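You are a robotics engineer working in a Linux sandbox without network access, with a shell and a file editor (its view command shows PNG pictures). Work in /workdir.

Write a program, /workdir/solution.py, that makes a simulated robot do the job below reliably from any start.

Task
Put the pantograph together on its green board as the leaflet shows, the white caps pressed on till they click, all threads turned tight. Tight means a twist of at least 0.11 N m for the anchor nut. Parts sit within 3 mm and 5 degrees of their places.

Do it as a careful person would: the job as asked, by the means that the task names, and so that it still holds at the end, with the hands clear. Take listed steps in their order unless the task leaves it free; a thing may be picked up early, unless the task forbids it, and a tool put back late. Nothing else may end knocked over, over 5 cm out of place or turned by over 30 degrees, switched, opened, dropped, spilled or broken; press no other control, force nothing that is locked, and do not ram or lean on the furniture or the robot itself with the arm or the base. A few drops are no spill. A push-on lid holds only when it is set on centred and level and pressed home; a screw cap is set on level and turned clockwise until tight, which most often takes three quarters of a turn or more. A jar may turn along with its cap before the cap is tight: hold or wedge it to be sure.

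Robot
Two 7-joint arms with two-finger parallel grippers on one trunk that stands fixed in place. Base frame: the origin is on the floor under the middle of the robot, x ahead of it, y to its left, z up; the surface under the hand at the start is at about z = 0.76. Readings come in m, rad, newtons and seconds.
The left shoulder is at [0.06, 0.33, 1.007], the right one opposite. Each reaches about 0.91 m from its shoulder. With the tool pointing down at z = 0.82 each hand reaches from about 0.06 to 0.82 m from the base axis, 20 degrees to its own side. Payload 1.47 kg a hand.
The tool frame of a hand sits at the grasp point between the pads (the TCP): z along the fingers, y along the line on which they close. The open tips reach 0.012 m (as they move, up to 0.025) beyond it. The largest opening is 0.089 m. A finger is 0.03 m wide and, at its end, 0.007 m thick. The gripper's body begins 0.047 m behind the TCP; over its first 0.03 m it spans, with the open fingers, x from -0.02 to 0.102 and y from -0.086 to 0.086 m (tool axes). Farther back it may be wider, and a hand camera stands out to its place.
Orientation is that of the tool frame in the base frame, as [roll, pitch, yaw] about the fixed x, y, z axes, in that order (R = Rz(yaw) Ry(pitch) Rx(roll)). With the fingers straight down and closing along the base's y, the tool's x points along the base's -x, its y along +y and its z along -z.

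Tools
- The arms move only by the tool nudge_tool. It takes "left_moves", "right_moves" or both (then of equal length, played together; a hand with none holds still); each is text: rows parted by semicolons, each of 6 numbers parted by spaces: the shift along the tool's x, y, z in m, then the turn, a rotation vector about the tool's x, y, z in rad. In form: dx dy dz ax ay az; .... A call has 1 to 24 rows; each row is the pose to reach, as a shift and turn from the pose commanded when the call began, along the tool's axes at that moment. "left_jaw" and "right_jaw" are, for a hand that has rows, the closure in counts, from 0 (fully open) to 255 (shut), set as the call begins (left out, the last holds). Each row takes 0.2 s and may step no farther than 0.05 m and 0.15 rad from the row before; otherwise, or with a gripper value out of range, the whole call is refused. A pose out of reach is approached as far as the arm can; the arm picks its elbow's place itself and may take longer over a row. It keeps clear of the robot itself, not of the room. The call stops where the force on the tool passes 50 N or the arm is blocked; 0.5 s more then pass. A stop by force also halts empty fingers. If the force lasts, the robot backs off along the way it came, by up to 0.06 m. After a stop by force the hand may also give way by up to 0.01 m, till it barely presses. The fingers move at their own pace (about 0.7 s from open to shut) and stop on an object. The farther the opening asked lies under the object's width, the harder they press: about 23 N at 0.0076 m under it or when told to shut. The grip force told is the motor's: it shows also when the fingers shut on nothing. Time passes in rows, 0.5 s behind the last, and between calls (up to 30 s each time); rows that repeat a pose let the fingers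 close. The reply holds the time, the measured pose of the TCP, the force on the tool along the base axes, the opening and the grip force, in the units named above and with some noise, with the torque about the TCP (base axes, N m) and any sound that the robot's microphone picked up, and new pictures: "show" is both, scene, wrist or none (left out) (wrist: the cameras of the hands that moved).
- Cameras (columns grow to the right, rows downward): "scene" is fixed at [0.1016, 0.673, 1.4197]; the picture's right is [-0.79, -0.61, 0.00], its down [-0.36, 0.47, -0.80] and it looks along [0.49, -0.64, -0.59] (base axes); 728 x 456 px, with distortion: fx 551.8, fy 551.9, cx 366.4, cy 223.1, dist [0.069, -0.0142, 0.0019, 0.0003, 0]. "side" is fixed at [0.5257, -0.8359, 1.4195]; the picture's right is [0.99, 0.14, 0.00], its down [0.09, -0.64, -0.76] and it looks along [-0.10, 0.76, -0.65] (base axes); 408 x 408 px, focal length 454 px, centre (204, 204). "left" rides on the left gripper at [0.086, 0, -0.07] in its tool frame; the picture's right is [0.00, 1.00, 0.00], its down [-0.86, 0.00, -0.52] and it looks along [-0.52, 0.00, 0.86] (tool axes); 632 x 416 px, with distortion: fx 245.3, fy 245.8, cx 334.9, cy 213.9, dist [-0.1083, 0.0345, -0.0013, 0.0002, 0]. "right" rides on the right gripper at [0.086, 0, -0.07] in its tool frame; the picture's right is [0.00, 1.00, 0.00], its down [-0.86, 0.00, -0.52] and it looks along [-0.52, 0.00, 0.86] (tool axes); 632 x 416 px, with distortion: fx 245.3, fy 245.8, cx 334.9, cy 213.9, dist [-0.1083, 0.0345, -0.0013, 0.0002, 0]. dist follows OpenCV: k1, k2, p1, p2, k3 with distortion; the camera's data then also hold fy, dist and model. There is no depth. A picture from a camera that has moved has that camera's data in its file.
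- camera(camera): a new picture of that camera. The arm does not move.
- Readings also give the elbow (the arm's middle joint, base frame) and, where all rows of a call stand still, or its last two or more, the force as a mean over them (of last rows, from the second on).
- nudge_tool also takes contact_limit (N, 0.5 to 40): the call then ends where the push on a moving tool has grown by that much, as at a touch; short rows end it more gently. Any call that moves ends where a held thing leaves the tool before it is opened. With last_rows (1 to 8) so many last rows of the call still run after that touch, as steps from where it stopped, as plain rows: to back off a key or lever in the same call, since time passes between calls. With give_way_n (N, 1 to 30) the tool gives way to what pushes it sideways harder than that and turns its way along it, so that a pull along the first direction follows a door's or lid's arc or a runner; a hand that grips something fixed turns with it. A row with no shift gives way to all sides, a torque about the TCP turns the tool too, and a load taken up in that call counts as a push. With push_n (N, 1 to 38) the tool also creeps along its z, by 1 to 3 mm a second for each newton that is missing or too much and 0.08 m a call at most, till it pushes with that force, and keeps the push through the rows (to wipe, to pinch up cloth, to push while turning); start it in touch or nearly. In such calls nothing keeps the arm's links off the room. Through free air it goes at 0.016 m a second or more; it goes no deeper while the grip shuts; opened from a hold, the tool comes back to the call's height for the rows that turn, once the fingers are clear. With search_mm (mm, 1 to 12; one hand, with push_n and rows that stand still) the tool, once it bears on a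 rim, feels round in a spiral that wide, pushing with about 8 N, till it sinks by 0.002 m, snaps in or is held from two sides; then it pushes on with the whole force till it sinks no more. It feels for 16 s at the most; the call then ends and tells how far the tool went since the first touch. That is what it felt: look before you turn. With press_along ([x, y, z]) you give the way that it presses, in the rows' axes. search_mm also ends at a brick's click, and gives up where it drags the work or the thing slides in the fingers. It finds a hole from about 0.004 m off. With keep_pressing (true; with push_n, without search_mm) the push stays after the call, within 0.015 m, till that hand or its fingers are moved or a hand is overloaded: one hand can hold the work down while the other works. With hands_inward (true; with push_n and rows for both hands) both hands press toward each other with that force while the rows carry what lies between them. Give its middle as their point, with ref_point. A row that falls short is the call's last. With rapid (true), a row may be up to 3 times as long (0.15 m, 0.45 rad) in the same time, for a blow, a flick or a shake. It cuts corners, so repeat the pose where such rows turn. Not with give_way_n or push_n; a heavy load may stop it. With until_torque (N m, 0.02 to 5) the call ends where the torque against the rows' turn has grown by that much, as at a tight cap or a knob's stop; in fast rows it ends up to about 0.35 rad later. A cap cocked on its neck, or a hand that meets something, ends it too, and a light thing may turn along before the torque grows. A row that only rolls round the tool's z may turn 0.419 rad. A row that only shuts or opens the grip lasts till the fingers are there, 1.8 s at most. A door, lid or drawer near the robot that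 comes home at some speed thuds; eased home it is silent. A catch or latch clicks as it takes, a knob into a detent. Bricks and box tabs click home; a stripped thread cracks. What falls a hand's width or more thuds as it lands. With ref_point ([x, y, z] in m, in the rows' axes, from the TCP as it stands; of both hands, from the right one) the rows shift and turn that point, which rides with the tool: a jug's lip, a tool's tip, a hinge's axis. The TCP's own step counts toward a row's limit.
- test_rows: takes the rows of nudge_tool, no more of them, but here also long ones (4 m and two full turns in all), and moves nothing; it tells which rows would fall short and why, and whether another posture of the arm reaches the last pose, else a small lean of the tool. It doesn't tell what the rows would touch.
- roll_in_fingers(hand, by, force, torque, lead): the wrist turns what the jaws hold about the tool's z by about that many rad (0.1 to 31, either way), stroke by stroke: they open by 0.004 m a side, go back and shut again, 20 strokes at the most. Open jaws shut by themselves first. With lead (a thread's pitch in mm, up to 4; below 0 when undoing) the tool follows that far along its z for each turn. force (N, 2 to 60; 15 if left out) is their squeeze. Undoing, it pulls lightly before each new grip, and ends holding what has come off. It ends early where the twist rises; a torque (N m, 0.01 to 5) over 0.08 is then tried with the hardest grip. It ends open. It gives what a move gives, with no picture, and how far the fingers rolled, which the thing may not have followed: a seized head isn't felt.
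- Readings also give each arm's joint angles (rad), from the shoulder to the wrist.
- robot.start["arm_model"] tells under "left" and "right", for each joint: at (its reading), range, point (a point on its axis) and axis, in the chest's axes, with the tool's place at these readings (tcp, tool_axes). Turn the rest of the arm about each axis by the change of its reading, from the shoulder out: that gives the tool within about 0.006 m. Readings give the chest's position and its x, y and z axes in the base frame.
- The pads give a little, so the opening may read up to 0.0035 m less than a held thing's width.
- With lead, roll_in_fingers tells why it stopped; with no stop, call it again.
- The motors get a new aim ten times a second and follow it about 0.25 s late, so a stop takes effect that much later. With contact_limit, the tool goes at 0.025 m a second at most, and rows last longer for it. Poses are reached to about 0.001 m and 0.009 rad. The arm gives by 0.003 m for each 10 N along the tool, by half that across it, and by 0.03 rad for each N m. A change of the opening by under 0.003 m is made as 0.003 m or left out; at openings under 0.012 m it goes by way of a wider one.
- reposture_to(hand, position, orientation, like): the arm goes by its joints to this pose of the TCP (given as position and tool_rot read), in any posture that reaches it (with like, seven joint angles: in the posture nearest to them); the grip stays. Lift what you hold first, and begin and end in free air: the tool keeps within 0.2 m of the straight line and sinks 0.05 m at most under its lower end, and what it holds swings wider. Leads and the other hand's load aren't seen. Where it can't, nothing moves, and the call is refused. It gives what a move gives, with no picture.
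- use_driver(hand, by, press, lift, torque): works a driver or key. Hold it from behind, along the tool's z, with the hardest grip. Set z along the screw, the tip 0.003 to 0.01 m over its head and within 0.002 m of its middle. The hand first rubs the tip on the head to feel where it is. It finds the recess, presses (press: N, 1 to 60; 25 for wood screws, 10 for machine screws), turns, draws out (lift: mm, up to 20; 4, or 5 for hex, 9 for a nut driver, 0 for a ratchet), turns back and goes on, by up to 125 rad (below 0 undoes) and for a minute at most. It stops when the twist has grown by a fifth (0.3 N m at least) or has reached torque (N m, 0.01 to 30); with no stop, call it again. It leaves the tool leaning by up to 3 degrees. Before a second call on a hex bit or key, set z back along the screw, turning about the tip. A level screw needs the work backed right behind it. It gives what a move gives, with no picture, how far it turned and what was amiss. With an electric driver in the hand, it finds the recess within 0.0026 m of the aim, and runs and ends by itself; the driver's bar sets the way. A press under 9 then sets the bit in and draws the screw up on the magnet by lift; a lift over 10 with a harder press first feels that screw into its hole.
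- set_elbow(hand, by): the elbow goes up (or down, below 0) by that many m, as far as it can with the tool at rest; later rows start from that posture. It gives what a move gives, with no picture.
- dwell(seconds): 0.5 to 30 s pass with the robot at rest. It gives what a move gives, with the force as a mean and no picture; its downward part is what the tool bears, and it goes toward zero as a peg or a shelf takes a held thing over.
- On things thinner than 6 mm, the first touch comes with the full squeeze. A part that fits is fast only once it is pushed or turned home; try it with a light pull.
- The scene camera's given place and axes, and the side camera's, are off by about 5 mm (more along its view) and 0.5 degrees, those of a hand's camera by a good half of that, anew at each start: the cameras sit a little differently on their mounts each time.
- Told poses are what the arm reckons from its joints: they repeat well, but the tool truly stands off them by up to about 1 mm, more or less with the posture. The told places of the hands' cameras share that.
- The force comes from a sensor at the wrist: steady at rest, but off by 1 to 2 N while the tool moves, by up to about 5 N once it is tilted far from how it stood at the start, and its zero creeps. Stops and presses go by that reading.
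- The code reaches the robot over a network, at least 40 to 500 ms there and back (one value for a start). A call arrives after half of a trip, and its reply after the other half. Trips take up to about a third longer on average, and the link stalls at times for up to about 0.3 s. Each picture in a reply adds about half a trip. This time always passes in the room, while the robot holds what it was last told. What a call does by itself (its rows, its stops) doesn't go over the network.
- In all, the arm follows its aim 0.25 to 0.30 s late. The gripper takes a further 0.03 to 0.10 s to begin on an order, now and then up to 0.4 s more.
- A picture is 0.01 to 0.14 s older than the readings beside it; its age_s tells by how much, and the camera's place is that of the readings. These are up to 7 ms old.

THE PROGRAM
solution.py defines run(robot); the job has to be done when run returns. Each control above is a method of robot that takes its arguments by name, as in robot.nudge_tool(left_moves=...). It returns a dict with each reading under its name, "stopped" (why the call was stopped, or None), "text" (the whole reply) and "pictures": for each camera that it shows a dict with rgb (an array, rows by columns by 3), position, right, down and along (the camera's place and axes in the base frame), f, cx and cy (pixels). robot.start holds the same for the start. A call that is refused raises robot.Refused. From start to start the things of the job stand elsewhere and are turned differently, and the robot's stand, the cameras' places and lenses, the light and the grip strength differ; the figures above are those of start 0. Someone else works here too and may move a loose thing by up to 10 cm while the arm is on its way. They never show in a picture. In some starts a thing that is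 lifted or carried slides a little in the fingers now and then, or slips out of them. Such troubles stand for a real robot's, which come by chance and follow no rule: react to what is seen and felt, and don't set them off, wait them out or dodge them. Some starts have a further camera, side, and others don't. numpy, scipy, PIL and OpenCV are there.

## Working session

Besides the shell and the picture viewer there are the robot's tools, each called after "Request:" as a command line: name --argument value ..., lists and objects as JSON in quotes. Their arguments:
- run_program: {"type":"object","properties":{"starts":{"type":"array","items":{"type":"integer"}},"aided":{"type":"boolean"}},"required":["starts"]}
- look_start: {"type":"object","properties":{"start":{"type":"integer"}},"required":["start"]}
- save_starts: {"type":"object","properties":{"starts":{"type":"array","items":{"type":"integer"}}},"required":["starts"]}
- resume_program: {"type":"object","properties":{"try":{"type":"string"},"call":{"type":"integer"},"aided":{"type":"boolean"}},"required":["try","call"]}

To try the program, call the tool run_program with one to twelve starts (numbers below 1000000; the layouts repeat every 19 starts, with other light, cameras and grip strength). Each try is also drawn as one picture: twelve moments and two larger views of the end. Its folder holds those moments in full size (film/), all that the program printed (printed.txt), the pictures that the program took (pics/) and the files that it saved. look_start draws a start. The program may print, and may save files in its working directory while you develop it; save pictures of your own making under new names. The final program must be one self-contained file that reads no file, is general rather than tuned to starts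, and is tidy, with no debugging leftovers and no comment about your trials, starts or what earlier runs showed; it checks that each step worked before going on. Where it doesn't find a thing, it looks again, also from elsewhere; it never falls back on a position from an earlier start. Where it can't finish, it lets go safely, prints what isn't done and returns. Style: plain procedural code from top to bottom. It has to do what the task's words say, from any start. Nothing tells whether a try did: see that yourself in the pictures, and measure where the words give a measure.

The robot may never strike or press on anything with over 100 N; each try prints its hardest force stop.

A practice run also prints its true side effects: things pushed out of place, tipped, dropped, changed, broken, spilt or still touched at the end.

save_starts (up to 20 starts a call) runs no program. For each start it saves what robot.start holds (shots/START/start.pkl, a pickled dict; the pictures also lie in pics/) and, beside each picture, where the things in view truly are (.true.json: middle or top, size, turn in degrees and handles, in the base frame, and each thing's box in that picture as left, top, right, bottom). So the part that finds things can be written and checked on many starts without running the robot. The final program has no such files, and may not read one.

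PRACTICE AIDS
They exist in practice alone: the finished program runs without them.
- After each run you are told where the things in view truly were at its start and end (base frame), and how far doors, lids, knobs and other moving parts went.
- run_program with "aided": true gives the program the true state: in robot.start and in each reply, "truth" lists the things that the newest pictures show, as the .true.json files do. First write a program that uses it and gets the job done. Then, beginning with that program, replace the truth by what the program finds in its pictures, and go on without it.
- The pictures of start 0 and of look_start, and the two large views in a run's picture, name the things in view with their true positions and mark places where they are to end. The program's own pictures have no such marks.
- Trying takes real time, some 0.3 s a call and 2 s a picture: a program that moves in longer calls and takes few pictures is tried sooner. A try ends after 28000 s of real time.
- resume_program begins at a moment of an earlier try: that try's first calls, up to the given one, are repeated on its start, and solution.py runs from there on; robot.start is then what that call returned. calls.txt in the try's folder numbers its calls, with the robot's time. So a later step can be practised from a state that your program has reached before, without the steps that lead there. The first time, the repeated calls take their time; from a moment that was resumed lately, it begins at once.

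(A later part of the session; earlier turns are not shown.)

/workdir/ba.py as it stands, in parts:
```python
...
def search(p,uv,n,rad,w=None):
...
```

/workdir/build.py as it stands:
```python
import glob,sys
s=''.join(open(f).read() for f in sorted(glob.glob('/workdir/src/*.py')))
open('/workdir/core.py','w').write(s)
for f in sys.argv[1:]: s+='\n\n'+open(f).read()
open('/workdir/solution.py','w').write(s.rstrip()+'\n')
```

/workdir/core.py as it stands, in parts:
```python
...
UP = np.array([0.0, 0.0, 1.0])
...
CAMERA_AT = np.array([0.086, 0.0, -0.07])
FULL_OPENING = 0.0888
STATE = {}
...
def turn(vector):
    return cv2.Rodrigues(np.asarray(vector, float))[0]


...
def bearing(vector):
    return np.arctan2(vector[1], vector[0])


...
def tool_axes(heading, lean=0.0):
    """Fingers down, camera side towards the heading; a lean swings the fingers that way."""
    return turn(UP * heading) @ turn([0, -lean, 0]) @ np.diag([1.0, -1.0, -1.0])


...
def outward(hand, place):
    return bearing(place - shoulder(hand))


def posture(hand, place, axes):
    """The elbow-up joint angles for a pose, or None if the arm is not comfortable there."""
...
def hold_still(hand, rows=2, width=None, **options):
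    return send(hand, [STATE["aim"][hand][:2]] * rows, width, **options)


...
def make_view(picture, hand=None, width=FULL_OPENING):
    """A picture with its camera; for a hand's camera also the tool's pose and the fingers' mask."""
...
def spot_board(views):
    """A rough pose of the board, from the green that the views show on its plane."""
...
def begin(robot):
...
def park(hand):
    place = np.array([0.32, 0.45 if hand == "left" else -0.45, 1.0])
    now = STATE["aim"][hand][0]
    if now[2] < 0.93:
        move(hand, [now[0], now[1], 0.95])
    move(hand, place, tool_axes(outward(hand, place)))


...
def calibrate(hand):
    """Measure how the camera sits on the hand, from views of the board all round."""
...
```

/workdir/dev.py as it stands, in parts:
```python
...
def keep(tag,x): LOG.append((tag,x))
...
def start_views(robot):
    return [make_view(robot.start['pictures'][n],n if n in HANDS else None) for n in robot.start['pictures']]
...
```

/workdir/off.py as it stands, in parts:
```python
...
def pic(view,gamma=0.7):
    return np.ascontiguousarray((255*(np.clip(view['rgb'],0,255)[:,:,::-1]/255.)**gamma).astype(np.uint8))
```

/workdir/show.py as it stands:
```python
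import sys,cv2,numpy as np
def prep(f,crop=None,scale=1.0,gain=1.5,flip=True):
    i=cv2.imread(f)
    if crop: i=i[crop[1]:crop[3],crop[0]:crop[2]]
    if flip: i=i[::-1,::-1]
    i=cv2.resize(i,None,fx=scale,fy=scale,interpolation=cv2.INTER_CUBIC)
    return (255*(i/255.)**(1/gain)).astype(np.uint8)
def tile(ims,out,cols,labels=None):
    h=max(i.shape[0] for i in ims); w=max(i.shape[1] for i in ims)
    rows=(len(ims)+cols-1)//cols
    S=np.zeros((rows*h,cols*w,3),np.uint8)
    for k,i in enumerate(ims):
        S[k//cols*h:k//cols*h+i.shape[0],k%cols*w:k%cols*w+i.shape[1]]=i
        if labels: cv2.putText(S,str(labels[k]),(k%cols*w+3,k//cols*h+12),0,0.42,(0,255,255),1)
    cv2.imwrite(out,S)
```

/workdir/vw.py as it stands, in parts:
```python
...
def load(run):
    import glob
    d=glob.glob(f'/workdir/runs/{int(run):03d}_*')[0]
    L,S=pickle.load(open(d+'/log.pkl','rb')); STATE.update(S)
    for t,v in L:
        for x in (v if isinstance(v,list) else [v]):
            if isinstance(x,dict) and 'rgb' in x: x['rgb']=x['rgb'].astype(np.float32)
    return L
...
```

```bash
cd /workdir && cat src/40_setup.py src/50_parts.py dev.py
```

```text
# ---------------------------------------------------------------- setting out

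def begin(robot):
    start = robot.start
    tilt = np.arctan2(0.517, 0.856)
    camera_axes = np.array([[0, 1, 0], [-np.cos(tilt), 0, -np.sin(tilt)], [-np.sin(tilt), 0, np.cos(tilt)]])
    STATE.clear()
    STATE.update(robot=robot, reply=start, table=TABLE_Z, done=set(), aim={}, tare={}, arm={}, camera={}, mount={})
    STATE["room cameras"] = [name for name in start["pictures"] if name not in HANDS]
    for hand in HANDS:
        STATE["arm"][hand] = read_arm(start, hand)
        STATE["camera"][hand] = CAMERA_AT, camera_axes
        STATE["mount"][hand] = np.zeros(6)
        forget_aim(hand)
        tare(hand)


def park(hand):
    place = np.array([0.32, 0.45 if hand == "left" else -0.45, 1.0])
    now = STATE["aim"][hand][0]
    if now[2] < 0.93:
        move(hand, [now[0], now[1], 0.95])
    move(hand, place, tool_axes(outward(hand, place)))


def camera_pose(hand, target, distance, axes):
    """Where the TCP has to be for the camera to look at a target from that far."""
    camera_at, camera_axes = STATE["camera"][hand]
    return target - axes @ (camera_at + camera_axes[2] * distance)


def calibrate(hand):
    """Measure how the camera sits on the hand, from views of the board all round."""
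    origin = STATE["board"][0]
    heading = outward(hand, origin)
    near = origin - flat(heading) * max(0.04, length((origin - shoulder(hand))[:2]) - 0.6)
    views = []
    for roll, lean, ahead, aside, height in ((-2.2, 0.0, 0, 0.1, 0.15), (-1.5, 0.25, 0, -0.08, 0.11),
                                             (-0.7, 0.1, -0.03, 0.1, 0.13), (0.0, 0.45, -0.02, -0.1, 0.09),
                                             (0.0, 0.15, -0.02, 0, 0.2), (0.7, 0.3, -0.03, 0.08, 0.11),
                                             (1.5, 0.0, 0, -0.1, 0.1), (2.2, 0.2, 0, 0.08, 0.14)):
        place = near + ahead * flat(heading) + aside * STATE["board"][1][:, 1] + UP * height
        views.append(look(hand, place, tool_axes(heading, lean) @ turn(UP * roll)))
    if not spot_board(views):
        raise Setback("the board is not in sight")
    orient_board(views)
    return fit_board(views, (12, 9, 6, 4, 3, 2, 2), mount=True), views
# ---------------------------------------------------------------- the shapes of the small parts

# Each is a stack of cylinders (from, to, radius) up its axis, from the middle of the widest one.
SHAPES = {kind: np.array(stack) * MM for kind, stack in {
    "foot": [(-7, 7, 11), (7, 25, 2.4)],
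    "tracer": [(-7, 7, 11), (7, 25, 2.4)],
    "cap": [(-6.5, 6.5, 9)],
    "nut": [(-3.5, 3.5, 11), (-8.5, -3.5, 6)],
    "ring": [(-5.5, 5.5, 13)],
    "holder": [(-8, 8, 7), (-21, -8, 2.4), (-25, -21, 1.0), (8, 23, 2.7)]}.items()}
BORES = {"cap": [(-6.5 * MM, 2.4 * MM)], "nut": [(-8.5 * MM, 2.2 * MM), (3.5 * MM, 2.2 * MM)],
         "ring": [(-5.5 * MM, 2.7 * MM), (5.5 * MM, 2.7 * MM)]}
ARM_HOLES = {"long": np.linspace(-103.1, 103.1, 7) * MM, "short": np.linspace(-51.55, 51.55, 3) * MM}
ARM_HALF = {"long": np.array([113.1, 8, 2.5]) * MM, "short": np.array([61.55, 8, 2.5]) * MM}


def ray_hits(shape, points, rays, nearest):
    """Whether rays, in a part's own frame, pass through it beyond that distance."""
    a = rays[..., 0] ** 2 + rays[..., 1] ** 2 + 1e-12
    b = points[..., 0] * rays[..., 0] + points[..., 1] * rays[..., 1]
    c = points[..., 0] ** 2 + points[..., 1] ** 2
    climb = np.where(np.abs(rays[..., 2]) < 1e-9, 1e-9, rays[..., 2])
    hit = False
    for low, high, radius in shape:
        root = np.sqrt(np.maximum(b * b - a * (c - radius ** 2), 0))
        ends = (low - points[..., 2]) / climb, (high - points[..., 2]) / climb
        enter = np.maximum(np.maximum((-b - root) / a, np.minimum(*ends)), nearest)
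        hit = hit | (np.minimum((-b + root) / a, np.maximum(*ends)) > enter)
    return hit


def part_contour(kind, base, axis, eye, spacing=1.5 * MM):
    """The edges of a part seen from the eye, for one pose or an array of poses.
    Returns points, tangents, outward directions, which are in sight and which are outline."""
    shape = SHAPES[kind]
    along = dot(eye - base, axis)[..., None]
    towards = eye - base - along * axis
    across = length(towards)[..., None]
    frame = np.stack([unit(towards), np.cross(axis, unit(towards)), axis], -2)
    zero = 0 * across
    rims = [(z, radius, side) for low, high, radius in shape for z, side in ((low, -1), (high, 1))
            if not any(z in other[:2] and other[2] > radius for other in shape)]
    pieces = []
    for z, radius, side in rims + [(z, radius, 0) for z, radius in BORES.get(kind, [])]:
        count = int(2 * np.pi * radius / spacing / 2) * 2 + 2
        out = flat(zero + (np.arange(count) + 0.5) * 2 * np.pi / count)
        pieces.append((radius * out + UP * z, np.cross(UP, out), out + UP * side))
    for low, high, radius in shape:
        heights = np.arange(low + spacing / 2, high, spacing)
        for side in (-1, 1):
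            out = flat(side * np.arccos(np.minimum(radius / (across + 1e-9), 1)) + 0 * heights)
            pieces.append((radius * out + UP * heights[:, None], UP + 0 * out, out))
    points, tangents, outwards = (np.concatenate(column, -2) for column in zip(*pieces))
    rays = unit(np.stack([across, zero, along], -1) - points)
    normals = unit(np.cross(tangents, rays))
    normals *= np.where(dot(normals, outwards) < 0, -1, 1)[..., None]
    visible = ~ray_hits(shape, points + 0.02 * MM * outwards, rays, 0.2 * MM)
    outline = visible & ~ray_hits(shape, points + 0.7 * MM * normals, rays, -1.0)
    return base[..., None, :] + points @ frame, tangents @ frame, normals @ frame, visible, outline


def find_any_edges(view, points, tangents, outwards, reach):
    """Like find_edges, for edges whose colours aren't known; the nearer of two equal ones wins."""
    lines, normals, size, in_sight = across_contour(view, points, tangents, outwards, reach + 1)
    values = sample(view["rgb"], lines, cv2.INTER_CUBIC)
    steps = length(values[:, 2:] - values[:, :-2])
    away = np.linspace(-1, 1, steps.shape[1])
    summit = steps >= ndimage.maximum_filter1d(steps, 3, axis=1)
    index = (np.sqrt(steps) * summit * (1 - 0.6 * away ** 2))[:, 1:-1].argmax(1) + 1
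    offset, strength = peak(steps * (np.abs(np.arange(steps.shape[1]) - index[:, None]) <= 1))
    trust = np.clip(strength / 12, 0, 1) * (strength > 3) * (np.abs(offset) < reach)
    return points[in_sight], normals[in_sight], (offset * size)[in_sight], size[in_sight], trust[in_sight]


def arm_contour(kind, eye):
    """The outline and the holes of a wooden arm, in its own frame like the eye."""
    half, parts = ARM_HALF[kind], []
    for axis in (0, 1):
        for side in (-1, 1):
            out, along = np.eye(3)[axis] * side, np.eye(3)[1 - axis] * (half[1 - axis] - 1.5 * MM)
            middle = out * half[axis] + UP * half[2] * (-1 if eye @ out > half[axis] else 1)
            parts.append(line_contour(middle - along, middle + along, out, [-0.9, -0.3, 0.3], 8 + 24 * axis))
    for x in ARM_HOLES[kind]:
        parts.append(circle_contour(np.array([x, 0, half[2]]), 2.75 * MM, [0.75, 0.65, 0], 14))
    return join(parts)


def edges_of(kind, pose, view, reach):
    origin, axes = pose
    if kind in ARM_HOLES:
        return find_edges(view, placed(arm_contour(kind, (view["place"] - origin) @ axes), *pose), reach)
    points, tangents, outwards, visible, _ = part_contour(kind, origin, axes[:, 2], view["place"], MM)
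    return find_any_edges(view, points[visible], tangents[visible], outwards[visible], reach)


def fit_pose(kind, pose, views, spread, frame=np.eye(3), reaches=(4, 3, 2, 2)):
    """Refine a part's pose on its edges. The spread tells how far it may be off, along and about
    the frame's axes. Returns the pose and the share of its edges that are in place."""
    origin, axes = pose
    prior = np.kron(np.eye(2), frame.T) / np.asarray(spread)[:, None]
    for reach in reaches:
        points, normals, offsets, size, trust = join(edges_of(kind, (origin, axes), view, reach) for view in views)
        drift = np.r_[origin - pose[0], turn_of(axes @ pose[1].T)]
        step, met, _ = robust_step(np.c_[normals, np.cross(points - origin, normals)], offsets,
                                   trust / (0.8 * size), prior, -prior @ drift, 0.35 * reach)
        origin, axes = origin + step[:3], turn(step[3:]) @ axes
    return (origin, axes), (met * trust).sum() / max(len(trust), 30)
import pickle
LOG=[]
np.set_printoptions(precision=2,suppress=True,linewidth=170)
def keep(tag,x): LOG.append((tag,x))
def slim(v): return {k:(x.astype(np.uint8) if k=='rgb' else x) for k,x in v.items()}
def dump(): STATE['last']={k:v for k,v in STATE['reply'].items() if k!='pictures'}; pickle.dump((LOG,{k:v for k,v in STATE.items() if k not in('robot','reply')}),open('log.pkl','wb'))
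def say(tag,hand):
    r=STATE['reply']; p,R=tool_pose(hand)
    print(tag,'t',r['time_s'],'p',np.round(p*1000,1),'F',reading(hand,'wrist_force')-STATE['tare'][hand],'T',reading(hand,'ft_torque'),'w',round(opening(hand)*1000,1),'g',reading(hand,'gripper_force'),'stop',(r['stopped'] or '')[:90],[l for l in r['text'].split('\n') if not any(l.startswith(k) for k in ('time_s','left_','right_','chest','left joints','right joints','stopped'))])
def truth(name,near=None):
    T=STATE['robot'].camera(camera='scene')['truth']
    T+=STATE['robot'].camera(camera='side')['truth']
    c=[t for t in T if t['name']==name]
    if near is not None: c.sort(key=lambda t:length(np.array(t['centre'])-near))
    return c
def start_views(robot):
    return [make_view(robot.start['pictures'][n],n if n in HANDS else None) for n in robot.start['pictures']]
def save_state(name):
    pickle.dump({k:v for k,v in STATE.items() if k not in('robot','reply')},open('/workdir/state_%s.pkl'%name,'wb'))
def snap(h,tag,*a,**k):
    v=look(h,*a,**k); keep(tag,slim(v)); return v
def tpick(h,c,bottom,size,heading,tip_above,lean=0,squeeze=None,margin=0.012):
    R=tool_axes(heading,lean)
    g=np.array([c[0],c[1],bottom+tip_above])-R[:,2]*tip_reach(size)
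    now=STATE['aim'][h][0]
    move(h,[now[0],now[1],max(now[2],0.87)])
    move(h,[g[0],g[1],0.85],R,width=size+margin)
    snap(h,'above',g+UP*0.03); tare(h)
    move(h,g,settle=2,step=0.01,contact_limit=8); say('at grip',h)
    snap(h,'open')
    hold_still(h,4,width=0 if squeeze is None else size-squeeze); say('gripped',h)
    snap(h,'gripped')
    snap(h,'lifted',g+UP*0.07); say('lifted',h)
    return g
def to_tool(v,pose): return (pose[0]-v['tool'])@v['tool_axes'], v['tool_axes'].T@pose[1]
def from_tool(v,g): return v['tool']+v['tool_axes']@g[0], v['tool_axes']@g[1]
def up(h,z=0.85):
    p=STATE['aim'][h][0]
    if p[2]<z: move(h,[p[0],p[1],z])
def vpick(h,kind,c,heading,tip_below,size,axes=np.eye(3),margin=0.012):
    R=tool_axes(heading); c=np.array(c,float)
    up(h); move(h,[c[0],c[1],0.85],R,width=size+margin)
    v=snap(h,'above '+kind,[c[0],c[1],0.828]); tare(h)
    pose,q=fit_pose(kind,(c,axes),[v],[.005,.005,.001 if kind in ARM_HOLES else .0002,.001,.001,.1]); print(kind,'seen',(pose[0]-c)*1000,q)
    if kind in ARM_HOLES: R=tool_axes(bearing(pose[1][:,0]))
    g=pose[0]-UP*tip_below+UP*tip_reach(size)
    move(h,g,R,settle=2,step=0.01,contact_limit=8)
    hold_still(h,4,width=0); say('gripped',h)
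    v=snap(h,'gripped '+kind)
    pose,q=fit_pose(kind,pose,[v],[.005,.005,.001 if kind in ARM_HOLES else .0001,.001,.001,.1]); grip=to_tool(v,pose); print('   in hand',grip[0]*1000,q)
    v=snap(h,'lifted '+kind,g+UP*0.05)
    pose,q=fit_pose(kind,from_tool(v,grip),[v],[.003,.001,.001,.005,.03,.02] if kind in ARM_HOLES else [.003,.001,.0001,.001,.001,.02],v['tool_axes']); g2=to_tool(v,pose); print('   lifted',g2[0]*1000,turn_of(g2[1]@grip[1].T)*1000,q)
    return g2 if kind in ARM_HOLES else (g2[0],grip[1])
def vover(h,kind,grip,local,yaw,height):
    """hover with the part's origin that much over a board point; returns function giving tool pose"""
    def pose(extra):
        if yaw is None: R=STATE['aim'][h][1]
        else: R=STATE['board'][1]@turn(UP*yaw)@grip[1].T
        return board_point(local+extra)-R@grip[0],R
    p,R=pose(UP*height)
    up(h); move(h,[p[0],p[1],0.85],R)
    v=snap(h,'over '+kind,*pose(UP*(height+0.03))); b0=STATE['board']
    print('   board',fit_board([v],(8,5,3,2)),(STATE['board'][0]-b0[0])*1000,turn_of(STATE['board'][1]@b0[1].T)*1000)
    v2=snap(h,'near '+kind,*pose(UP*height)); tare(h); b0=STATE['board']
    print('   board',fit_board([v,v2]),(STATE['board'][0]-b0[0])*1000,turn_of(STATE['board'][1]@b0[1].T)*1000)
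    return pose
def where(h,grip):
    p,R=tool_pose(h); return on_board(p+R@grip[0])*1000
def lower(h,pose,grip,off,limit=3,below=0.002):
    move(h,*pose(np.r_[off,-below]),step=0.002,contact_limit=limit); say('touch',h); print('   at',where(h,grip))
def release(h,tag,size):
    hold_still(h,3,width=size+0.012)
    return snap(h,'released '+tag,STATE['aim'][h][0]+UP*0.04)

def resume(robot,path):
    L,S=pickle.load(open(path,'rb')); STATE.update(S); STATE.update(robot=robot,reply=robot.start)
def run(robot):
    try: main(robot)
    finally: dump()
```

```bash
cd /workdir && cat t.py vw.py off.py x.py x2.py pr.sh; ls shots/0 shots/0/pics; cat shots/0/pics/*scene.true.json | head -c 5000
```

```text
from vw import *
L=load(13); L11=load(11); load(13)
def mk(G):
  def fae(view, points, tangents, outwards, reach):
    lines, normals, size, in_sight = across_contour(view, points, tangents, outwards, reach + 1)
    values = np.maximum(sample(view["rgb"], lines, cv2.INTER_CUBIC),1)
    steps = length(values[:, 2:] - values[:, :-2])
    lin=values**G; ls=length(lin[:,2:]-lin[:,:-2])
    away = np.linspace(-1, 1, steps.shape[1])
    summit = ls >= ndimage.maximum_filter1d(ls, 3, axis=1)
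    index = (np.sqrt(steps) * summit * (1 - 0.6 * away ** 2))[:, 1:-1].argmax(1) + 1
    offset, _ = peak(ls * (np.abs(np.arange(steps.shape[1]) - index[:, None]) <= 1))
    strength=steps[np.arange(len(index)),index]
    trust = np.clip(strength / 12, 0, 1) * (strength > 3) * (np.abs(offset) < reach)
    return points[in_sight], normals[in_sight], (offset * size)[in_sight], size[in_sight], trust[in_sight]
  return fae
def fit2(kind, pose, views, spread, frame=np.eye(3), reaches=(4, 3, 2, 2),sw=0.0004,sc=0.35):
    origin, axes = pose
    prior = np.eye(7); prior[:6,:6]=np.kron(np.eye(2), frame.T); prior/=np.r_[spread,sw][:, None]
    for reach in reaches:
        points, normals, offsets, size, trust = join(edges_of(kind, (origin, axes), view, reach) for view in views)
        drift = np.r_[origin - pose[0], turn_of(axes @ pose[1].T),0]
        step, met, _ = robust_step(np.c_[normals, np.cross(points - origin, normals),np.ones(len(size))], offsets,trust / (0.8 * size), prior, -prior @ drift, sc * reach)
        origin, axes = origin + step[:3], turn(step[3:6]) @ axes
    return (origin, axes), (met * trust).sum() / max(len(trust), 30),step[6]
for G in (1,1.6,2.2,3):
  core.find_any_edges=mk(G)
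  for sw,sc in ((1e-6,0.35),(1e-6,0.7),(0.0004,0.5)):
    o=[];S=[]
    for i,(t,v) in enumerate(L):
      if t in('above tracer','above foot'):
        kind=t.split()[1]
        for k in (1,2,3,4):
            w=L[i+k][1]
            if k==1: z=(w['tool'][2]-0.773)
            pose=(w['tool']+w['tool_axes']@[0,0,z],np.eye(3))
            pose,q,s=fit2(kind,pose,[w],[.003,.001,.0001,.001,.001,.02],w['tool_axes'],sw=sw,sc=sc)
            o.append(((pose[0]-w['tool'])@w['tool_axes'])[0]*1000);S.append(s*1000)
    o=np.reshape(o,(4,4)); print(G,sw,sc,o.mean(1),o.std(1),'swell',np.mean(S).round(2))
  C={'foot':(0.445,-0.207,0.773),'tracer':(0.466,-0.323,0.773),'ring':(0.396,-0.315,0.7715),'cap':(0.392,-0.237,0.7725),'nut':(0.494,-0.207,0.7745)}
  print('   swell',[(k,round(1000*fit2(k,(np.array(c),np.eye(3)),[v for t,v in L11 if t==k],[.003,.003,.002,.001,.001,.02],sw=0.001,sc=0.5)[2],2)) for k,c in C.items()])
import sys
from off import *
def load(run):
    import glob
    d=glob.glob(f'/workdir/runs/{int(run):03d}_*')[0]
    L,S=pickle.load(open(d+'/log.pkl','rb')); STATE.update(S)
    for t,v in L:
        for x in (v if isinstance(v,list) else [v]):
            if isinstance(x,dict) and 'rgb' in x: x['rgb']=x['rgb'].astype(np.float32)
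    return L
def crop(v,box=(235,100,435,300),s=2):
    return cv2.resize(pic(v)[box[1]:box[3],box[0]:box[2]][::-1,::-1],None,fx=s,fy=s,interpolation=cv2.INTER_CUBIC)
if __name__=='__main__':
    L=load(sys.argv[1]); 
    if len(sys.argv)<3: print([(i,t) for i,(t,v) in enumerate(L)])
    else:
        idx=eval(sys.argv[2]); box=eval(sys.argv[3]) if len(sys.argv)>3 else (235,100,435,300); s=float(sys.argv[4]) if len(sys.argv)>4 else 2
        tile([crop(L[i][1],box,s) for i in idx],'v/a.png',int(1600/((box[2]-box[0])*s)),[f'{i} {L[i][0]}' for i in idx])
def overlay(v,kind,pose,half=22,res=0.2,centre=None):
    c=pose[0] if centre is None else centre; d=unit(c-v['place']); r=v['axes'][0]*-1; r=unit(r-d*(r@d)); dn=np.cross(d,r)
    g=np.arange(-half,half,res)*MM
    im=pic({'rgb':sample(v['rgb'],project(v,c+g[None,:,None]*r+g[:,None,None]*dn)[0],cv2.INTER_CUBIC)},0.6)
    if kind is None: return im
    if kind in ARM_HOLES: P=placed(arm_contour(kind,(v['place']-pose[0])@pose[1]),*pose)[0]; vis=ol=np.ones(len(P),bool)
    else: P,T,O,vis,ol=part_contour(kind,pose[0],pose[1][:,2],v['place'])
    X=v['place']+(P-v['place'])*(length(c-v['place'])/((P-v['place'])@d))[:,None]-c
    for x,a,b in zip(X,vis,ol):
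        if a: cv2.circle(im,(int(round((x@r/MM+half)/res)),int(round((x@dn/MM+half)/res))),0,(255,0,255) if b else (255,255,0),-1)
    return im
import subprocess,pickle,numpy as np,cv2
subprocess.run(['python3','-c',"import glob;open('/workdir/core.py','w').write(''.join(open(f).read() for f in sorted(glob.glob('/workdir/src/*.py'))))"])
from core import *
import core
from show import tile
np.set_printoptions(precision=2,suppress=True,linewidth=170)
def init(st):
    STATE.clear()
    a=np.arctan2(0.5170,0.8560); s,c=np.sin(a),np.cos(a)
    STATE.update(reply=st,arm={h:read_arm(st,h) for h in HANDS},mount={h:np.zeros(6) for h in HANDS},table=0.76,done=set(),
      camera={h:(CAMERA_AT,np.array([[0,1,0],[-c,0,-s],[-s,0,c]])) for h in HANDS})
def pic(view,gamma=0.7):
    return np.ascontiguousarray((255*(np.clip(view['rgb'],0,255)[:,:,::-1]/255.)**gamma).astype(np.uint8))
def main(robot):
    resume(robot,'/workdir/runs/013_start25/log.pkl')
    h='right'
    for name,c,z,hd,off in (('top',(0.526,-0.252),0.766,-np.pi/2,(0,0)),('left',(0.392,-0.237),0.766,0.5,(0.002,0)),('right',(0.671,-0.253),0.760,0,(0,0.003)),('tracer',(0.565,-0.175),0.766,0.3,(-0.0025,0.0))):
        grip=vpick(h,'cap',(*c,z+0.0065),hd,0.0045,0.018)
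        pose=vover(h,'cap',grip,SPOTS[name]+UP*(0.0192+0.0065),None,0.011)
        lower(h,pose,grip,off)
        if where(h,grip)[2]>28:
            hold_still(h,12,push_n=4,give_way_n=1); say('give',h); print('   at',where(h,grip))
        if where(h,grip)[2]<28:
            move(h,tool_pose(h)[0]-UP*0.02,step=0.001,contact_limit=18); say('press',h); print('   at',where(h,grip))
        else:
            move(h,tool_pose(h)[0]+UP*0.025); lower(h,pose,grip,(0,0))
            move(h,tool_pose(h)[0]-UP*0.02,step=0.001,contact_limit=18); say('press',h); print('   at',where(h,grip))
        v=release(h,'cap '+name,0.018)
        print(name,truth('pivot cap',board_point(SPOTS[name]))[0]['centre'])
    grip=vpick(h,'nut',(0.494,-0.207,0.7745),0.3,0.0035,0.022)
    pose=vover(h,'nut',grip,SPOTS['anchor']+UP*(0.014+0.0085),None,0.015)
    lower(h,pose,grip,(0,0))
    hold_still(h,8,push_n=3,give_way_n=1); say('give',h); print('   at',where(h,grip))
    snap(h,'nut on')
    for k in range(4):
        STATE['reply']=robot.roll_in_fingers(hand=h,by=12,lead=0.8,torque=0.16); forget_aim(h); say('roll',h); print('   at',where(h,grip), truth('anchor nut')[0])
        snap(h,'rolled')
        if 'no stop' not in STATE['reply']['text'] and k: break
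    v=release(h,'nut',0.022)
    park(h)
def main(robot):
    resume(robot,'/workdir/runs/018_start25/log.pkl')
    h='right'; STATE['done']|={'cap left','cap top','cap right','cap tracer','nut'}
    c=np.array([0.5838,-0.3425,0.773]); ax=flat(np.radians(246.4)); pose=(c,turn(swing(UP,ax)))
    V=[]
    move(h,[c[0],c[1],0.86],tool_axes(-1.0),width=0.026)
    for hd,lean in ((-0.4,0),(1.15,0.2)):
        V.append(snap(h,'holder',[c[0],c[1],0.825],tool_axes(hd,lean)))
    pose,q=fit_pose('holder',pose,V,[.005,.005,.002,.1,.1,.1]); print(pose[0]*1000,pose[1][:,2],q)
    R=tool_axes(bearing(-pose[1][:,2]),np.radians(55))
    off=np.array([-0.0098,0,tip_reach(0.014)-0.003])
    g=pose[0]-R@off
    snap(h,'pre',g+UP*0.03,R); tare(h)
    move(h,g,R,settle=2,step=0.005,contact_limit=5); say('at',h)
    hold_still(h,4,width=0); say('grip',h)
    v=snap(h,'gripped'); pose,q=fit_pose('holder',pose,[v],[.003,.003,.0002,.02,.02,.05]); grip=to_tool(v,pose); print(grip[0]*1000,grip[1][:,2],q)
    v=snap(h,'lifted',g+UP*0.08)
    Rp=tool_axes(np.radians(-60),np.radians(-35)); Rp=turn(swing(Rp@grip[1][:,2],UP))@Rp
    t=lambda z: seat('holder')[0]+UP*z-Rp@grip[0]
    print(posture(h,t(0),Rp))
    move(h,[t(0)[0],t(0)[1],0.89],Rp)
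    v=snap(h,'over',t(0.045)); print(fit_board([v],(8,5,3,2)),STATE['board'][0])
    v2=snap(h,'near',t(0.022)); print(fit_board([v,v2]),STATE['board'][0]); tare(h)
    move(h,t(0.0),step=0.002,contact_limit=3); say('touch',h); print('   at',where(h,grip))
    snap(h,'down')
    hold_still(h,3,width=0.026)
    snap(h,'open'); print(truth('lead holder'))
    snap(h,'up',STATE['aim'][h][0]+UP*0.04)
    grip=vpick(h,'ring',(0.396,-0.315,0.7715),0.3,0.004,0.026)
    pose=vover(h,'ring',grip,local_seat('ring')[0],None,0.018)
    lower(h,pose,grip,(0.002,0))
    hold_still(h,8,push_n=3,give_way_n=1); say('give',h); print('   at',where(h,grip))
    release(h,'ring',0.026); print(truth('ring weight'),truth('lead holder'))
    park(h)
sed 's/np.float64//g; s/ T \[[^]]*\]//; s/stopped in row/row/; s/([a-z]* hand): the force on the tool changed by as much as was asked; the//' runs/$(printf %03d $1)_*/printed.txt | grep -v "${2:-^gripped}" | cut -c1-${3:-250} | sed ':a;N;$!ba;s/\n   at/ at/g'; tail -1 runs/$(printf %03d $1)_*/calls.txt
shots/0:
pics
start.pkl

shots/0/pics:
000_left.json
000_left.png
000_left.true.json
000_right.json
000_right.png
000_right.true.json
000_scene.json
000_scene.png
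000_scene.true.json
000_side.json
000_side.png
000_side.true.json
{"time_s": 0.0, "things": [{"name": "setting board", "centre": [0.588, -0.025, 0.778], "size": [0.32, 0.22, 0.037], "yaw": -91.0, "tilt": 0, "foot_top_z": [0.76, 0.797], "box": [285, 180, 475, 308]}, {"name": "pivot foot", "centre": [0.654, -0.432, 0.778], "size": [0.022, 0.022, 0.032], "yaw": 52.0, "tilt": 21, "foot_top_z": [0.758, 0.799], "box": [454, 135, 464, 149]}, {"name": "pivot foot", "centre": [0.555, -0.394, 0.782], "size": [0.022, 0.022, 0.032], "yaw": -88.0, "tilt": 0, "foot_top_z": [0.766, 0.798], "box": [483, 153, 494, 167]}, {"name": "pivot foot", "centre": [0.563, -0.325, 0.782], "size": [0.022, 0.022, 0.032], "yaw": 91.0, "tilt": 0, "foot_top_z": [0.766, 0.798], "box": [466, 163, 476, 178]}, {"name": "tracer foot", "centre": [0.695, -0.282, 0.782], "size": [0.022, 0.022, 0.032], "yaw": 74.0, "tilt": 0, "foot_top_z": [0.766, 0.798], "box": [408, 153, 417, 168]}, {"name": "long arm", "centre": [0.579, 0.363, 0.776], "size": [0.226, 0.016, 0.005], "yaw": -2.0, "tilt": 0, "foot_top_z": [0.774, 0.779], "box": [181, 319, 293, 407]}, {"name": "long arm", "centre": [0.577, 0.313, 0.776], "size": [0.226, 0.016, 0.005], "yaw": -2.0, "tilt": 0, "foot_top_z": [0.774, 0.779], "box": [207, 302, 317, 383]}, {"name": "short arm", "centre": [0.576, 0.263, 0.776], "size": [0.123, 0.016, 0.005], "yaw": -2.0, "tilt": 0, "foot_top_z": [0.774, 0.779], "box": [253, 299, 315, 343]}, {"name": "short arm", "centre": [0.575, 0.213, 0.776], "size": [0.123, 0.016, 0.005], "yaw": -2.0, "tilt": 0, "foot_top_z": [0.774, 0.779], "box": [275, 283, 337, 324]}, {"name": "lead holder", "centre": [0.624, -0.274, 0.773], "size": [0.014, 0.014, 0.048], "yaw": 8.0, "tilt": 90, "foot_top_z": [0.766, 0.78], "box": [432, 168, 442, 178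]}, {"name": "ring weight", "centre": [0.596, -0.377, 0.771], "size": [0.026, 0.026, 0.011], "yaw": 175.0, "tilt": 0, "foot_top_z": [0.766, 0.777], "box": [464, 155, 475, 165]}, {"name": "pivot cap", "centre": [0.592, -0.213, 0.77], "size": [0.018, 0.018, 0.013], "yaw": 93.0, "tilt": 25, "foot_top_z": [0.76, 0.78], "box": [429, 186, 438, 196]}, {"name": "pivot cap", "centre": [0.448, -0.304, 0.772], "size": [0.018, 0.018, 0.013], "yaw": 22.0, "tilt": 0, "foot_top_z": [0.766, 0.779], "box": [509, 190, 519, 199]}, {"name": "pivot cap", "centre": [0.535, -0.261, 0.772], "size": [0.018, 0.018, 0.013], "yaw": 90.0, "tilt": 0, "foot_top_z": [0.766, 0.779], "box": [464, 185, 473, 195]}, {"name": "pivot cap", "centre": [0.484, -0.347, 0.772], "size": [0.018, 0.018, 0.013], "yaw": 88.0, "tilt": 0, "foot_top_z": [0.766, 0.779], "box": [503, 176, 512, 185]}, {"name": "anchor nut", "centre": [0.54, -0.209, 0.77], "size": [0.022, 0.022, 0.012], "yaw": -1.0, "tilt": 90, "foot_top_z": [0.756, 0.785], "box": [447, 195, 458, 206]}]}
```

View /workdir/start0/pics/000_scene.png

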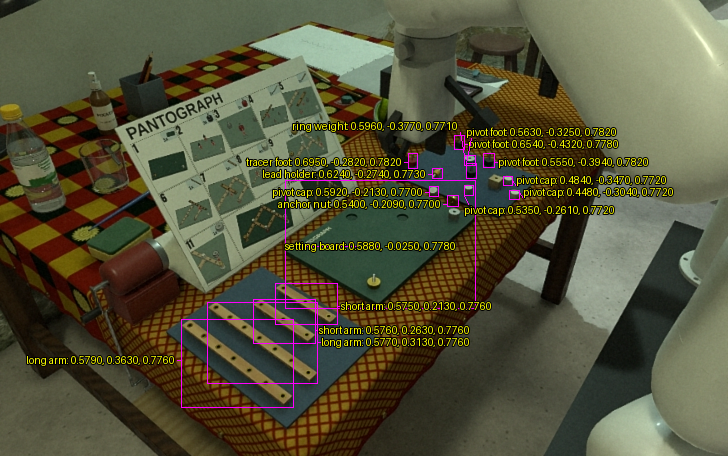

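View /workdir/start0/pics/000_right.png

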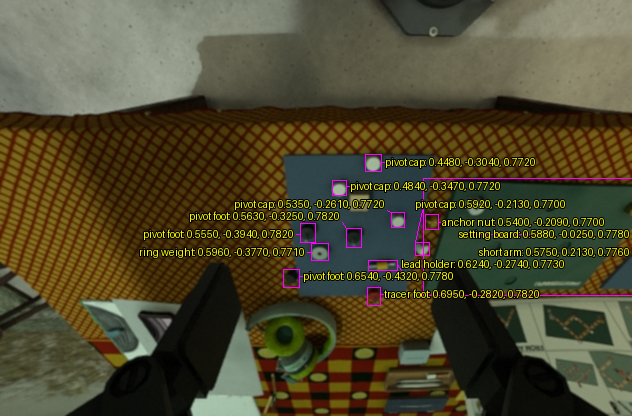

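```bash
cd /workdir && df -h . | tail -1 && rm -f cal0.pkl cal19.pkl && du -sh runs && cat > x3.py <<'EOF'
RAW=[]
_look=look
def look(hand,*a,**k):
    v=_look(hand,*a,**k)
    p=dict(STATE['reply']['pictures'][hand]); p['rgb']=cv2.imencode('.png',p['rgb'])[1]
    RAW.append(dict(tag=STATE.get('tag'),hand=hand,width=v['width'],picture=p,truth=STATE['reply'].get('truth'),t=STATE['reply']['time_s']))
    return v
def survey(hand,centre):
    V=[]
    for dx,dy,height,roll,lean in ((-0.07,0.07,0.21,0.0,0.4),(0.1,0.07,0.2,-0.3,0.45),(0.1,-0.07,0.2,0.3,0.45),(-0.07,-0.07,0.21,0.5,0.4),(0.02,0,0.27,-0.2,0.5)):
        eye=np.array([centre[0]+dx,centre[1]+dy*np.sign(-centre[1]),0.76+height])
        R=tool_axes(outward(hand,eye)+roll,lean)
        V.append(look(hand,eye-R@CAMERA_AT,R))
    return V
def main(robot):
    begin(robot); keep('raw',RAW); keep('truth0',robot.start['truth'])
    V=start_views(robot); print(spot_board(V),STATE['board'][0]); home=STATE['board'][0].copy(); STATE['home']=home
    park('left')
    for h in ('right','left'):
        STATE['tag']='cal'
        q,CV=calibrate(h); print(h,q,STATE['mount'][h]*1000,STATE['board'][0]*1000,np.degrees(bearing(STATE['board'][1][:,0])))
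        keep('board '+h,STATE['board'])
        STATE['tag']='survey'; n=len(RAW)
        survey(h,home+[0,0.3 if h=='left' else -0.3,0])
        T={}
        for r in RAW[n:]:
            for t in r['truth']:
                if t['name']!='setting board' and (t['centre'][1]>home[1])==(h=='left'): T[(t['name'],round(t['centre'][0],2),round(t['centre'][1],2))]=t
        T=sorted(T.values(),key=lambda t:t['centre'][0])
        print([(t['name'],t['centre'],t['tilt']) for t in T])
        for i,t in enumerate(T):
            c=np.array(t['centre']); STATE['tag']=('near',t['name'],tuple(c))
            odd=t['tilt']>3 or i%5==2 and h=='right'
            for roll in ((-1.3,0,1.3) if odd else ((-1.3,0,1.3)[i%3]*(h=='right'),)):
                p=np.array([c[0],c[1],0.835]); hd=outward(h,p)
                for lean in (0,0.2,0.4,0.6):
                    R=tool_axes(hd,lean)@turn(UP*roll); P=p-R[:,2]*0+0
                    if posture(h,P,R) is not None: break
                try: look(h,P,R,width=0.04)
                except Setback as e: print('setback',e)
        hold_still(h,1,width=FULL_OPENING)
        park(h)
EOF
python3 build.py dev.py x3.py
```

```text
/dev/vda        252G  2.5G   79G   4% /
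773M	runs
```

Request:
run_program --starts '[38,52]' --aided true

```text
start 38: the program ran to its end; ended at 205 s after 67 calls; force stops 0; side effects: none; picture: runs/021_start38/film.png
truly, at the start (base frame, m): setting board middle [0.588, -0.025, 0.778], turned -91.0 degrees; pivot foot middle [0.654, -0.432, 0.778], turned 52.0 degrees; pivot foot middle [0.555, -0.394, 0.782], turned -88.0 degrees; pivot foot middle [0.563, -0.325, 0.782], turned 92.0 degrees; tracer foot middle [0.695, -0.282, 0.782], turned 74.0 degrees; long arm middle [0.579, 0.363, 0.776], turned -1.0 degrees; long arm middle [0.577, 0.313, 0.776], turned -1.0 degrees; short arm middle [0.576, 0.263, 0.776], turned -1.0 degrees; short arm middle [0.575, 0.213, 0.776], turned -1.0 degrees; lead holder middle [0.624, -0.274, 0.773], turned 8.0 degrees; ring weight middle [0.596, -0.377, 0.771], turned 175.0 degrees; pivot cap middle [0.592, -0.212, 0.77], turned 93.0 degrees; pivot cap middle [0.448, -0.304, 0.772], turned 22.0 degrees; pivot cap middle [0.535, -0.261, 0.772], turned 90.0 degrees; pivot cap middle [0.484, -0.347, 0.772], turned 89.0 degrees; anchor nut middle [0.54, -0.209, 0.77], turned -1.0 degrees
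truly, at the end (base frame, m): setting board middle [0.588, -0.025, 0.778], turned -91.0 degrees; pivot foot middle [0.654, -0.432, 0.778], turned 52.0 degrees; pivot foot middle [0.555, -0.394, 0.782], turned -88.0 degrees; pivot foot middle [0.563, -0.325, 0.782], turned 92.0 degrees; tracer foot middle [0.695, -0.282, 0.782], turned 74.0 degrees; long arm middle [0.579, 0.363, 0.776], turned -1.0 degrees; long arm middle [0.577, 0.313, 0.776], turned -1.0 degrees; short arm middle [0.576, 0.263, 0.776], turned -1.0 degrees; short arm middle [0.575, 0.213, 0.776], turned -1.0 degrees; lead holder middle [0.624, -0.274, 0.773], turned 8.0 degrees; ring weight middle [0.596, -0.377, 0.771], turned 175.0 degrees; pivot cap middle [0.592, -0.212, 0.77], turned 93.0 degrees; pivot cap middle [0.448, -0.304, 0.772], turned 22.0 degrees; pivot cap middle [0.535, -0.261, 0.772], turned 90.0 degrees; pivot cap middle [0.484, -0.347, 0.772], turned 89.0 degrees; anchor nut middle [0.54, -0.209, 0.77], turned -1.0 degrees
True [ 0.58 -0.02  0.77]
right (np.float64(0.856140350877193), np.float64(3.1187858446072505e-05)) [ 5.78  2.89  3.07 -3.17  0.88 -1.76] [586.74 -24.55 772.  ] -1.2597629296034116
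[('pivot cap', [0.448, -0.304, 0.772], 0), ('pivot cap', [0.484, -0.347, 0.772], 0), ('pivot cap', [0.535, -0.261, 0.772], 0), ('anchor nut', [0.54, -0.209, 0.77], 90), ('pivot foot', [0.555, -0.394, 0.782], 0), ('pivot foot', [0.563, -0.325, 0.782], 0), ('pivot cap', [0.592, -0.212, 0.77], 25), ('ring weight', [0.596, -0.377, 0.771], 0), ('lead holder', [0.624, -0.274, 0.773], 90), ('pivot foot', [0.654, -0.432, 0.778], 21), ('tracer foot', [0.695, -0.282, 0.782], 0)]
left (np.float64(0.8637274549098196), np.float64(2.958016772958607e-05)) [ 2.67  0.49  1.86  2.86  2.12 -0.3 ] [587.16 -24.95 772.  ] -1.307694624897006
[('short arm', [0.575, 0.213, 0.776], 0), ('short arm', [0.576, 0.263, 0.776], 0), ('long arm', [0.577, 0.313, 0.776], 0), ('long arm', [0.579, 0.363, 0.776], 0)]

start 52: the program ran to its end; ended at 203 s after 63 calls; force stops 0; side effects: none; picture: runs/021_start52/film.png
truly, at the start (base frame, m): setting board middle [0.68, 0.12, 0.778], turned -90.0 degrees; pivot foot middle [0.714, -0.125, 0.782], turned 162.0 degrees; pivot foot middle [0.632, -0.199, 0.782], turned -40.0 degrees; pivot foot middle [0.723, -0.214, 0.782], turned -63.0 degrees; tracer foot middle [0.785, -0.284, 0.778], turned -90.0 degrees; long arm middle [0.675, 0.491, 0.776], turned 1.0 degrees; long arm middle [0.676, 0.441, 0.776], turned 1.0 degrees; short arm middle [0.676, 0.391, 0.776], turned 1.0 degrees; short arm middle [0.677, 0.341, 0.776], turned 1.0 degrees; lead holder middle [0.718, -0.179, 0.773], turned -106.0 degrees; ring weight middle [0.658, -0.281, 0.769], turned -97.0 degrees; pivot cap middle [0.789, -0.092, 0.772], turned 142.0 degrees; pivot cap middle [0.542, -0.21, 0.772], turned -161.0 degrees; pivot cap middle [0.669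, -0.131, 0.772], turned 164.0 degrees; pivot cap middle [0.641, -0.093, 0.772], turned 159.0 degrees; anchor nut middle [0.541, -0.075, 0.772], turned 7.0 degrees
truly, at the end (base frame, m): setting board middle [0.68, 0.12, 0.778], turned -90.0 degrees; pivot foot middle [0.714, -0.125, 0.782], turned 162.0 degrees; pivot foot middle [0.632, -0.199, 0.782], turned -40.0 degrees; pivot foot middle [0.65, -0.239, 0.782], turned -59.0 degrees; tracer foot middle [0.785, -0.284, 0.778], turned -90.0 degrees; long arm middle [0.675, 0.491, 0.776], turned 1.0 degrees; long arm middle [0.676, 0.441, 0.776], turned 1.0 degrees; short arm middle [0.676, 0.391, 0.776], turned 1.0 degrees; short arm middle [0.677, 0.341, 0.776], turned 1.0 degrees; lead holder middle [0.718, -0.179, 0.773], turned -106.0 degrees; ring weight middle [0.658, -0.281, 0.769], turned -97.0 degrees; pivot cap middle [0.789, -0.092, 0.772], turned 142.0 degrees; pivot cap middle [0.542, -0.21, 0.772], turned -161.0 degrees; pivot cap middle [0.669, -0.131, 0.772], turned 164.0 degrees; pivot cap middle [0.641, -0.093, 0.772], turned 159.0 degrees; anchor nut middle [0.541, -0.075, 0.772], turned 7.0 degrees
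True [0.68 0.12 0.77]
right (np.float64(0.7871130764371447), np.float64(5.2454983892165883e-05)) [-1.06  0.78  1.56  2.72 -2.14 -2.93] [680.85 120.12 772.  ] -0.01739486829566748
[('anchor nut', [0.541, -0.075, 0.772], 0), ('pivot cap', [0.542, -0.21, 0.772], 0), ('pivot foot', [0.632, -0.199, 0.782], 0), ('pivot cap', [0.641, -0.093, 0.772], 0), ('ring weight', [0.658, -0.281, 0.769], 15), ('pivot cap', [0.669, -0.131, 0.772], 0), ('pivot foot', [0.714, -0.125, 0.782], 0), ('lead holder', [0.718, -0.179, 0.773], 90), ('pivot foot', [0.723, -0.214, 0.782], 0), ('tracer foot', [0.785, -0.284, 0.778], 15), ('pivot cap', [0.789, -0.092, 0.772], 0)]
left (np.float64(0.8627643876045253), np.float64(3.180529297200249e-05)) [ 3.02 -0.73  1.55 -4.98  1.47 -1.43] [680.91 119.34 772.  ] -0.03561214195524953
[('long arm', [0.675, 0.491, 0.776], 0), ('long arm', [0.676, 0.441, 0.776], 0), ('short arm', [0.676, 0.391, 0.776], 0), ('short arm', [0.677, 0.341, 0.776], 0)]
```

```bash
cd /workdir && cat > ds.py <<'EOF'
from off import *
import glob,re
def dsets():
    return {int(re.search(r'start(\d+)',d).group(1)):d for d in sorted(glob.glob('/workdir/runs/02[1-4]_start*'))}
def dload(start,tags=None,hand=None):
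    L,S=pickle.load(open(dsets()[start]+'/log.pkl','rb')); STATE.clear(); STATE.update(S); L=dict(L)
    V=[]
    for r in L['raw']:
        t=r['tag'] if isinstance(r['tag'],str) else r['tag'][0]
        if (tags and t not in tags) or (hand and r['hand']!=hand): continue
        p=dict(r['picture']); p['rgb']=cv2.imdecode(p['rgb'],1)
        v=make_view(p,r['hand'],r['width']); v['tag']=r['tag']; v['truth']=r['truth']; V.append(v)
    if hand: STATE['board']=L['board '+hand]
    return V,L
EOF
cat > t.py <<'EOF'
from ds import *
V,L=dload(38,['survey'],'right')
tile([pic(v) for v in V]+[pic(dload(52,['survey'],'right')[0][1])],'v/a.png',3)
EOF
python3 t.py
```

```text
(no output)
```

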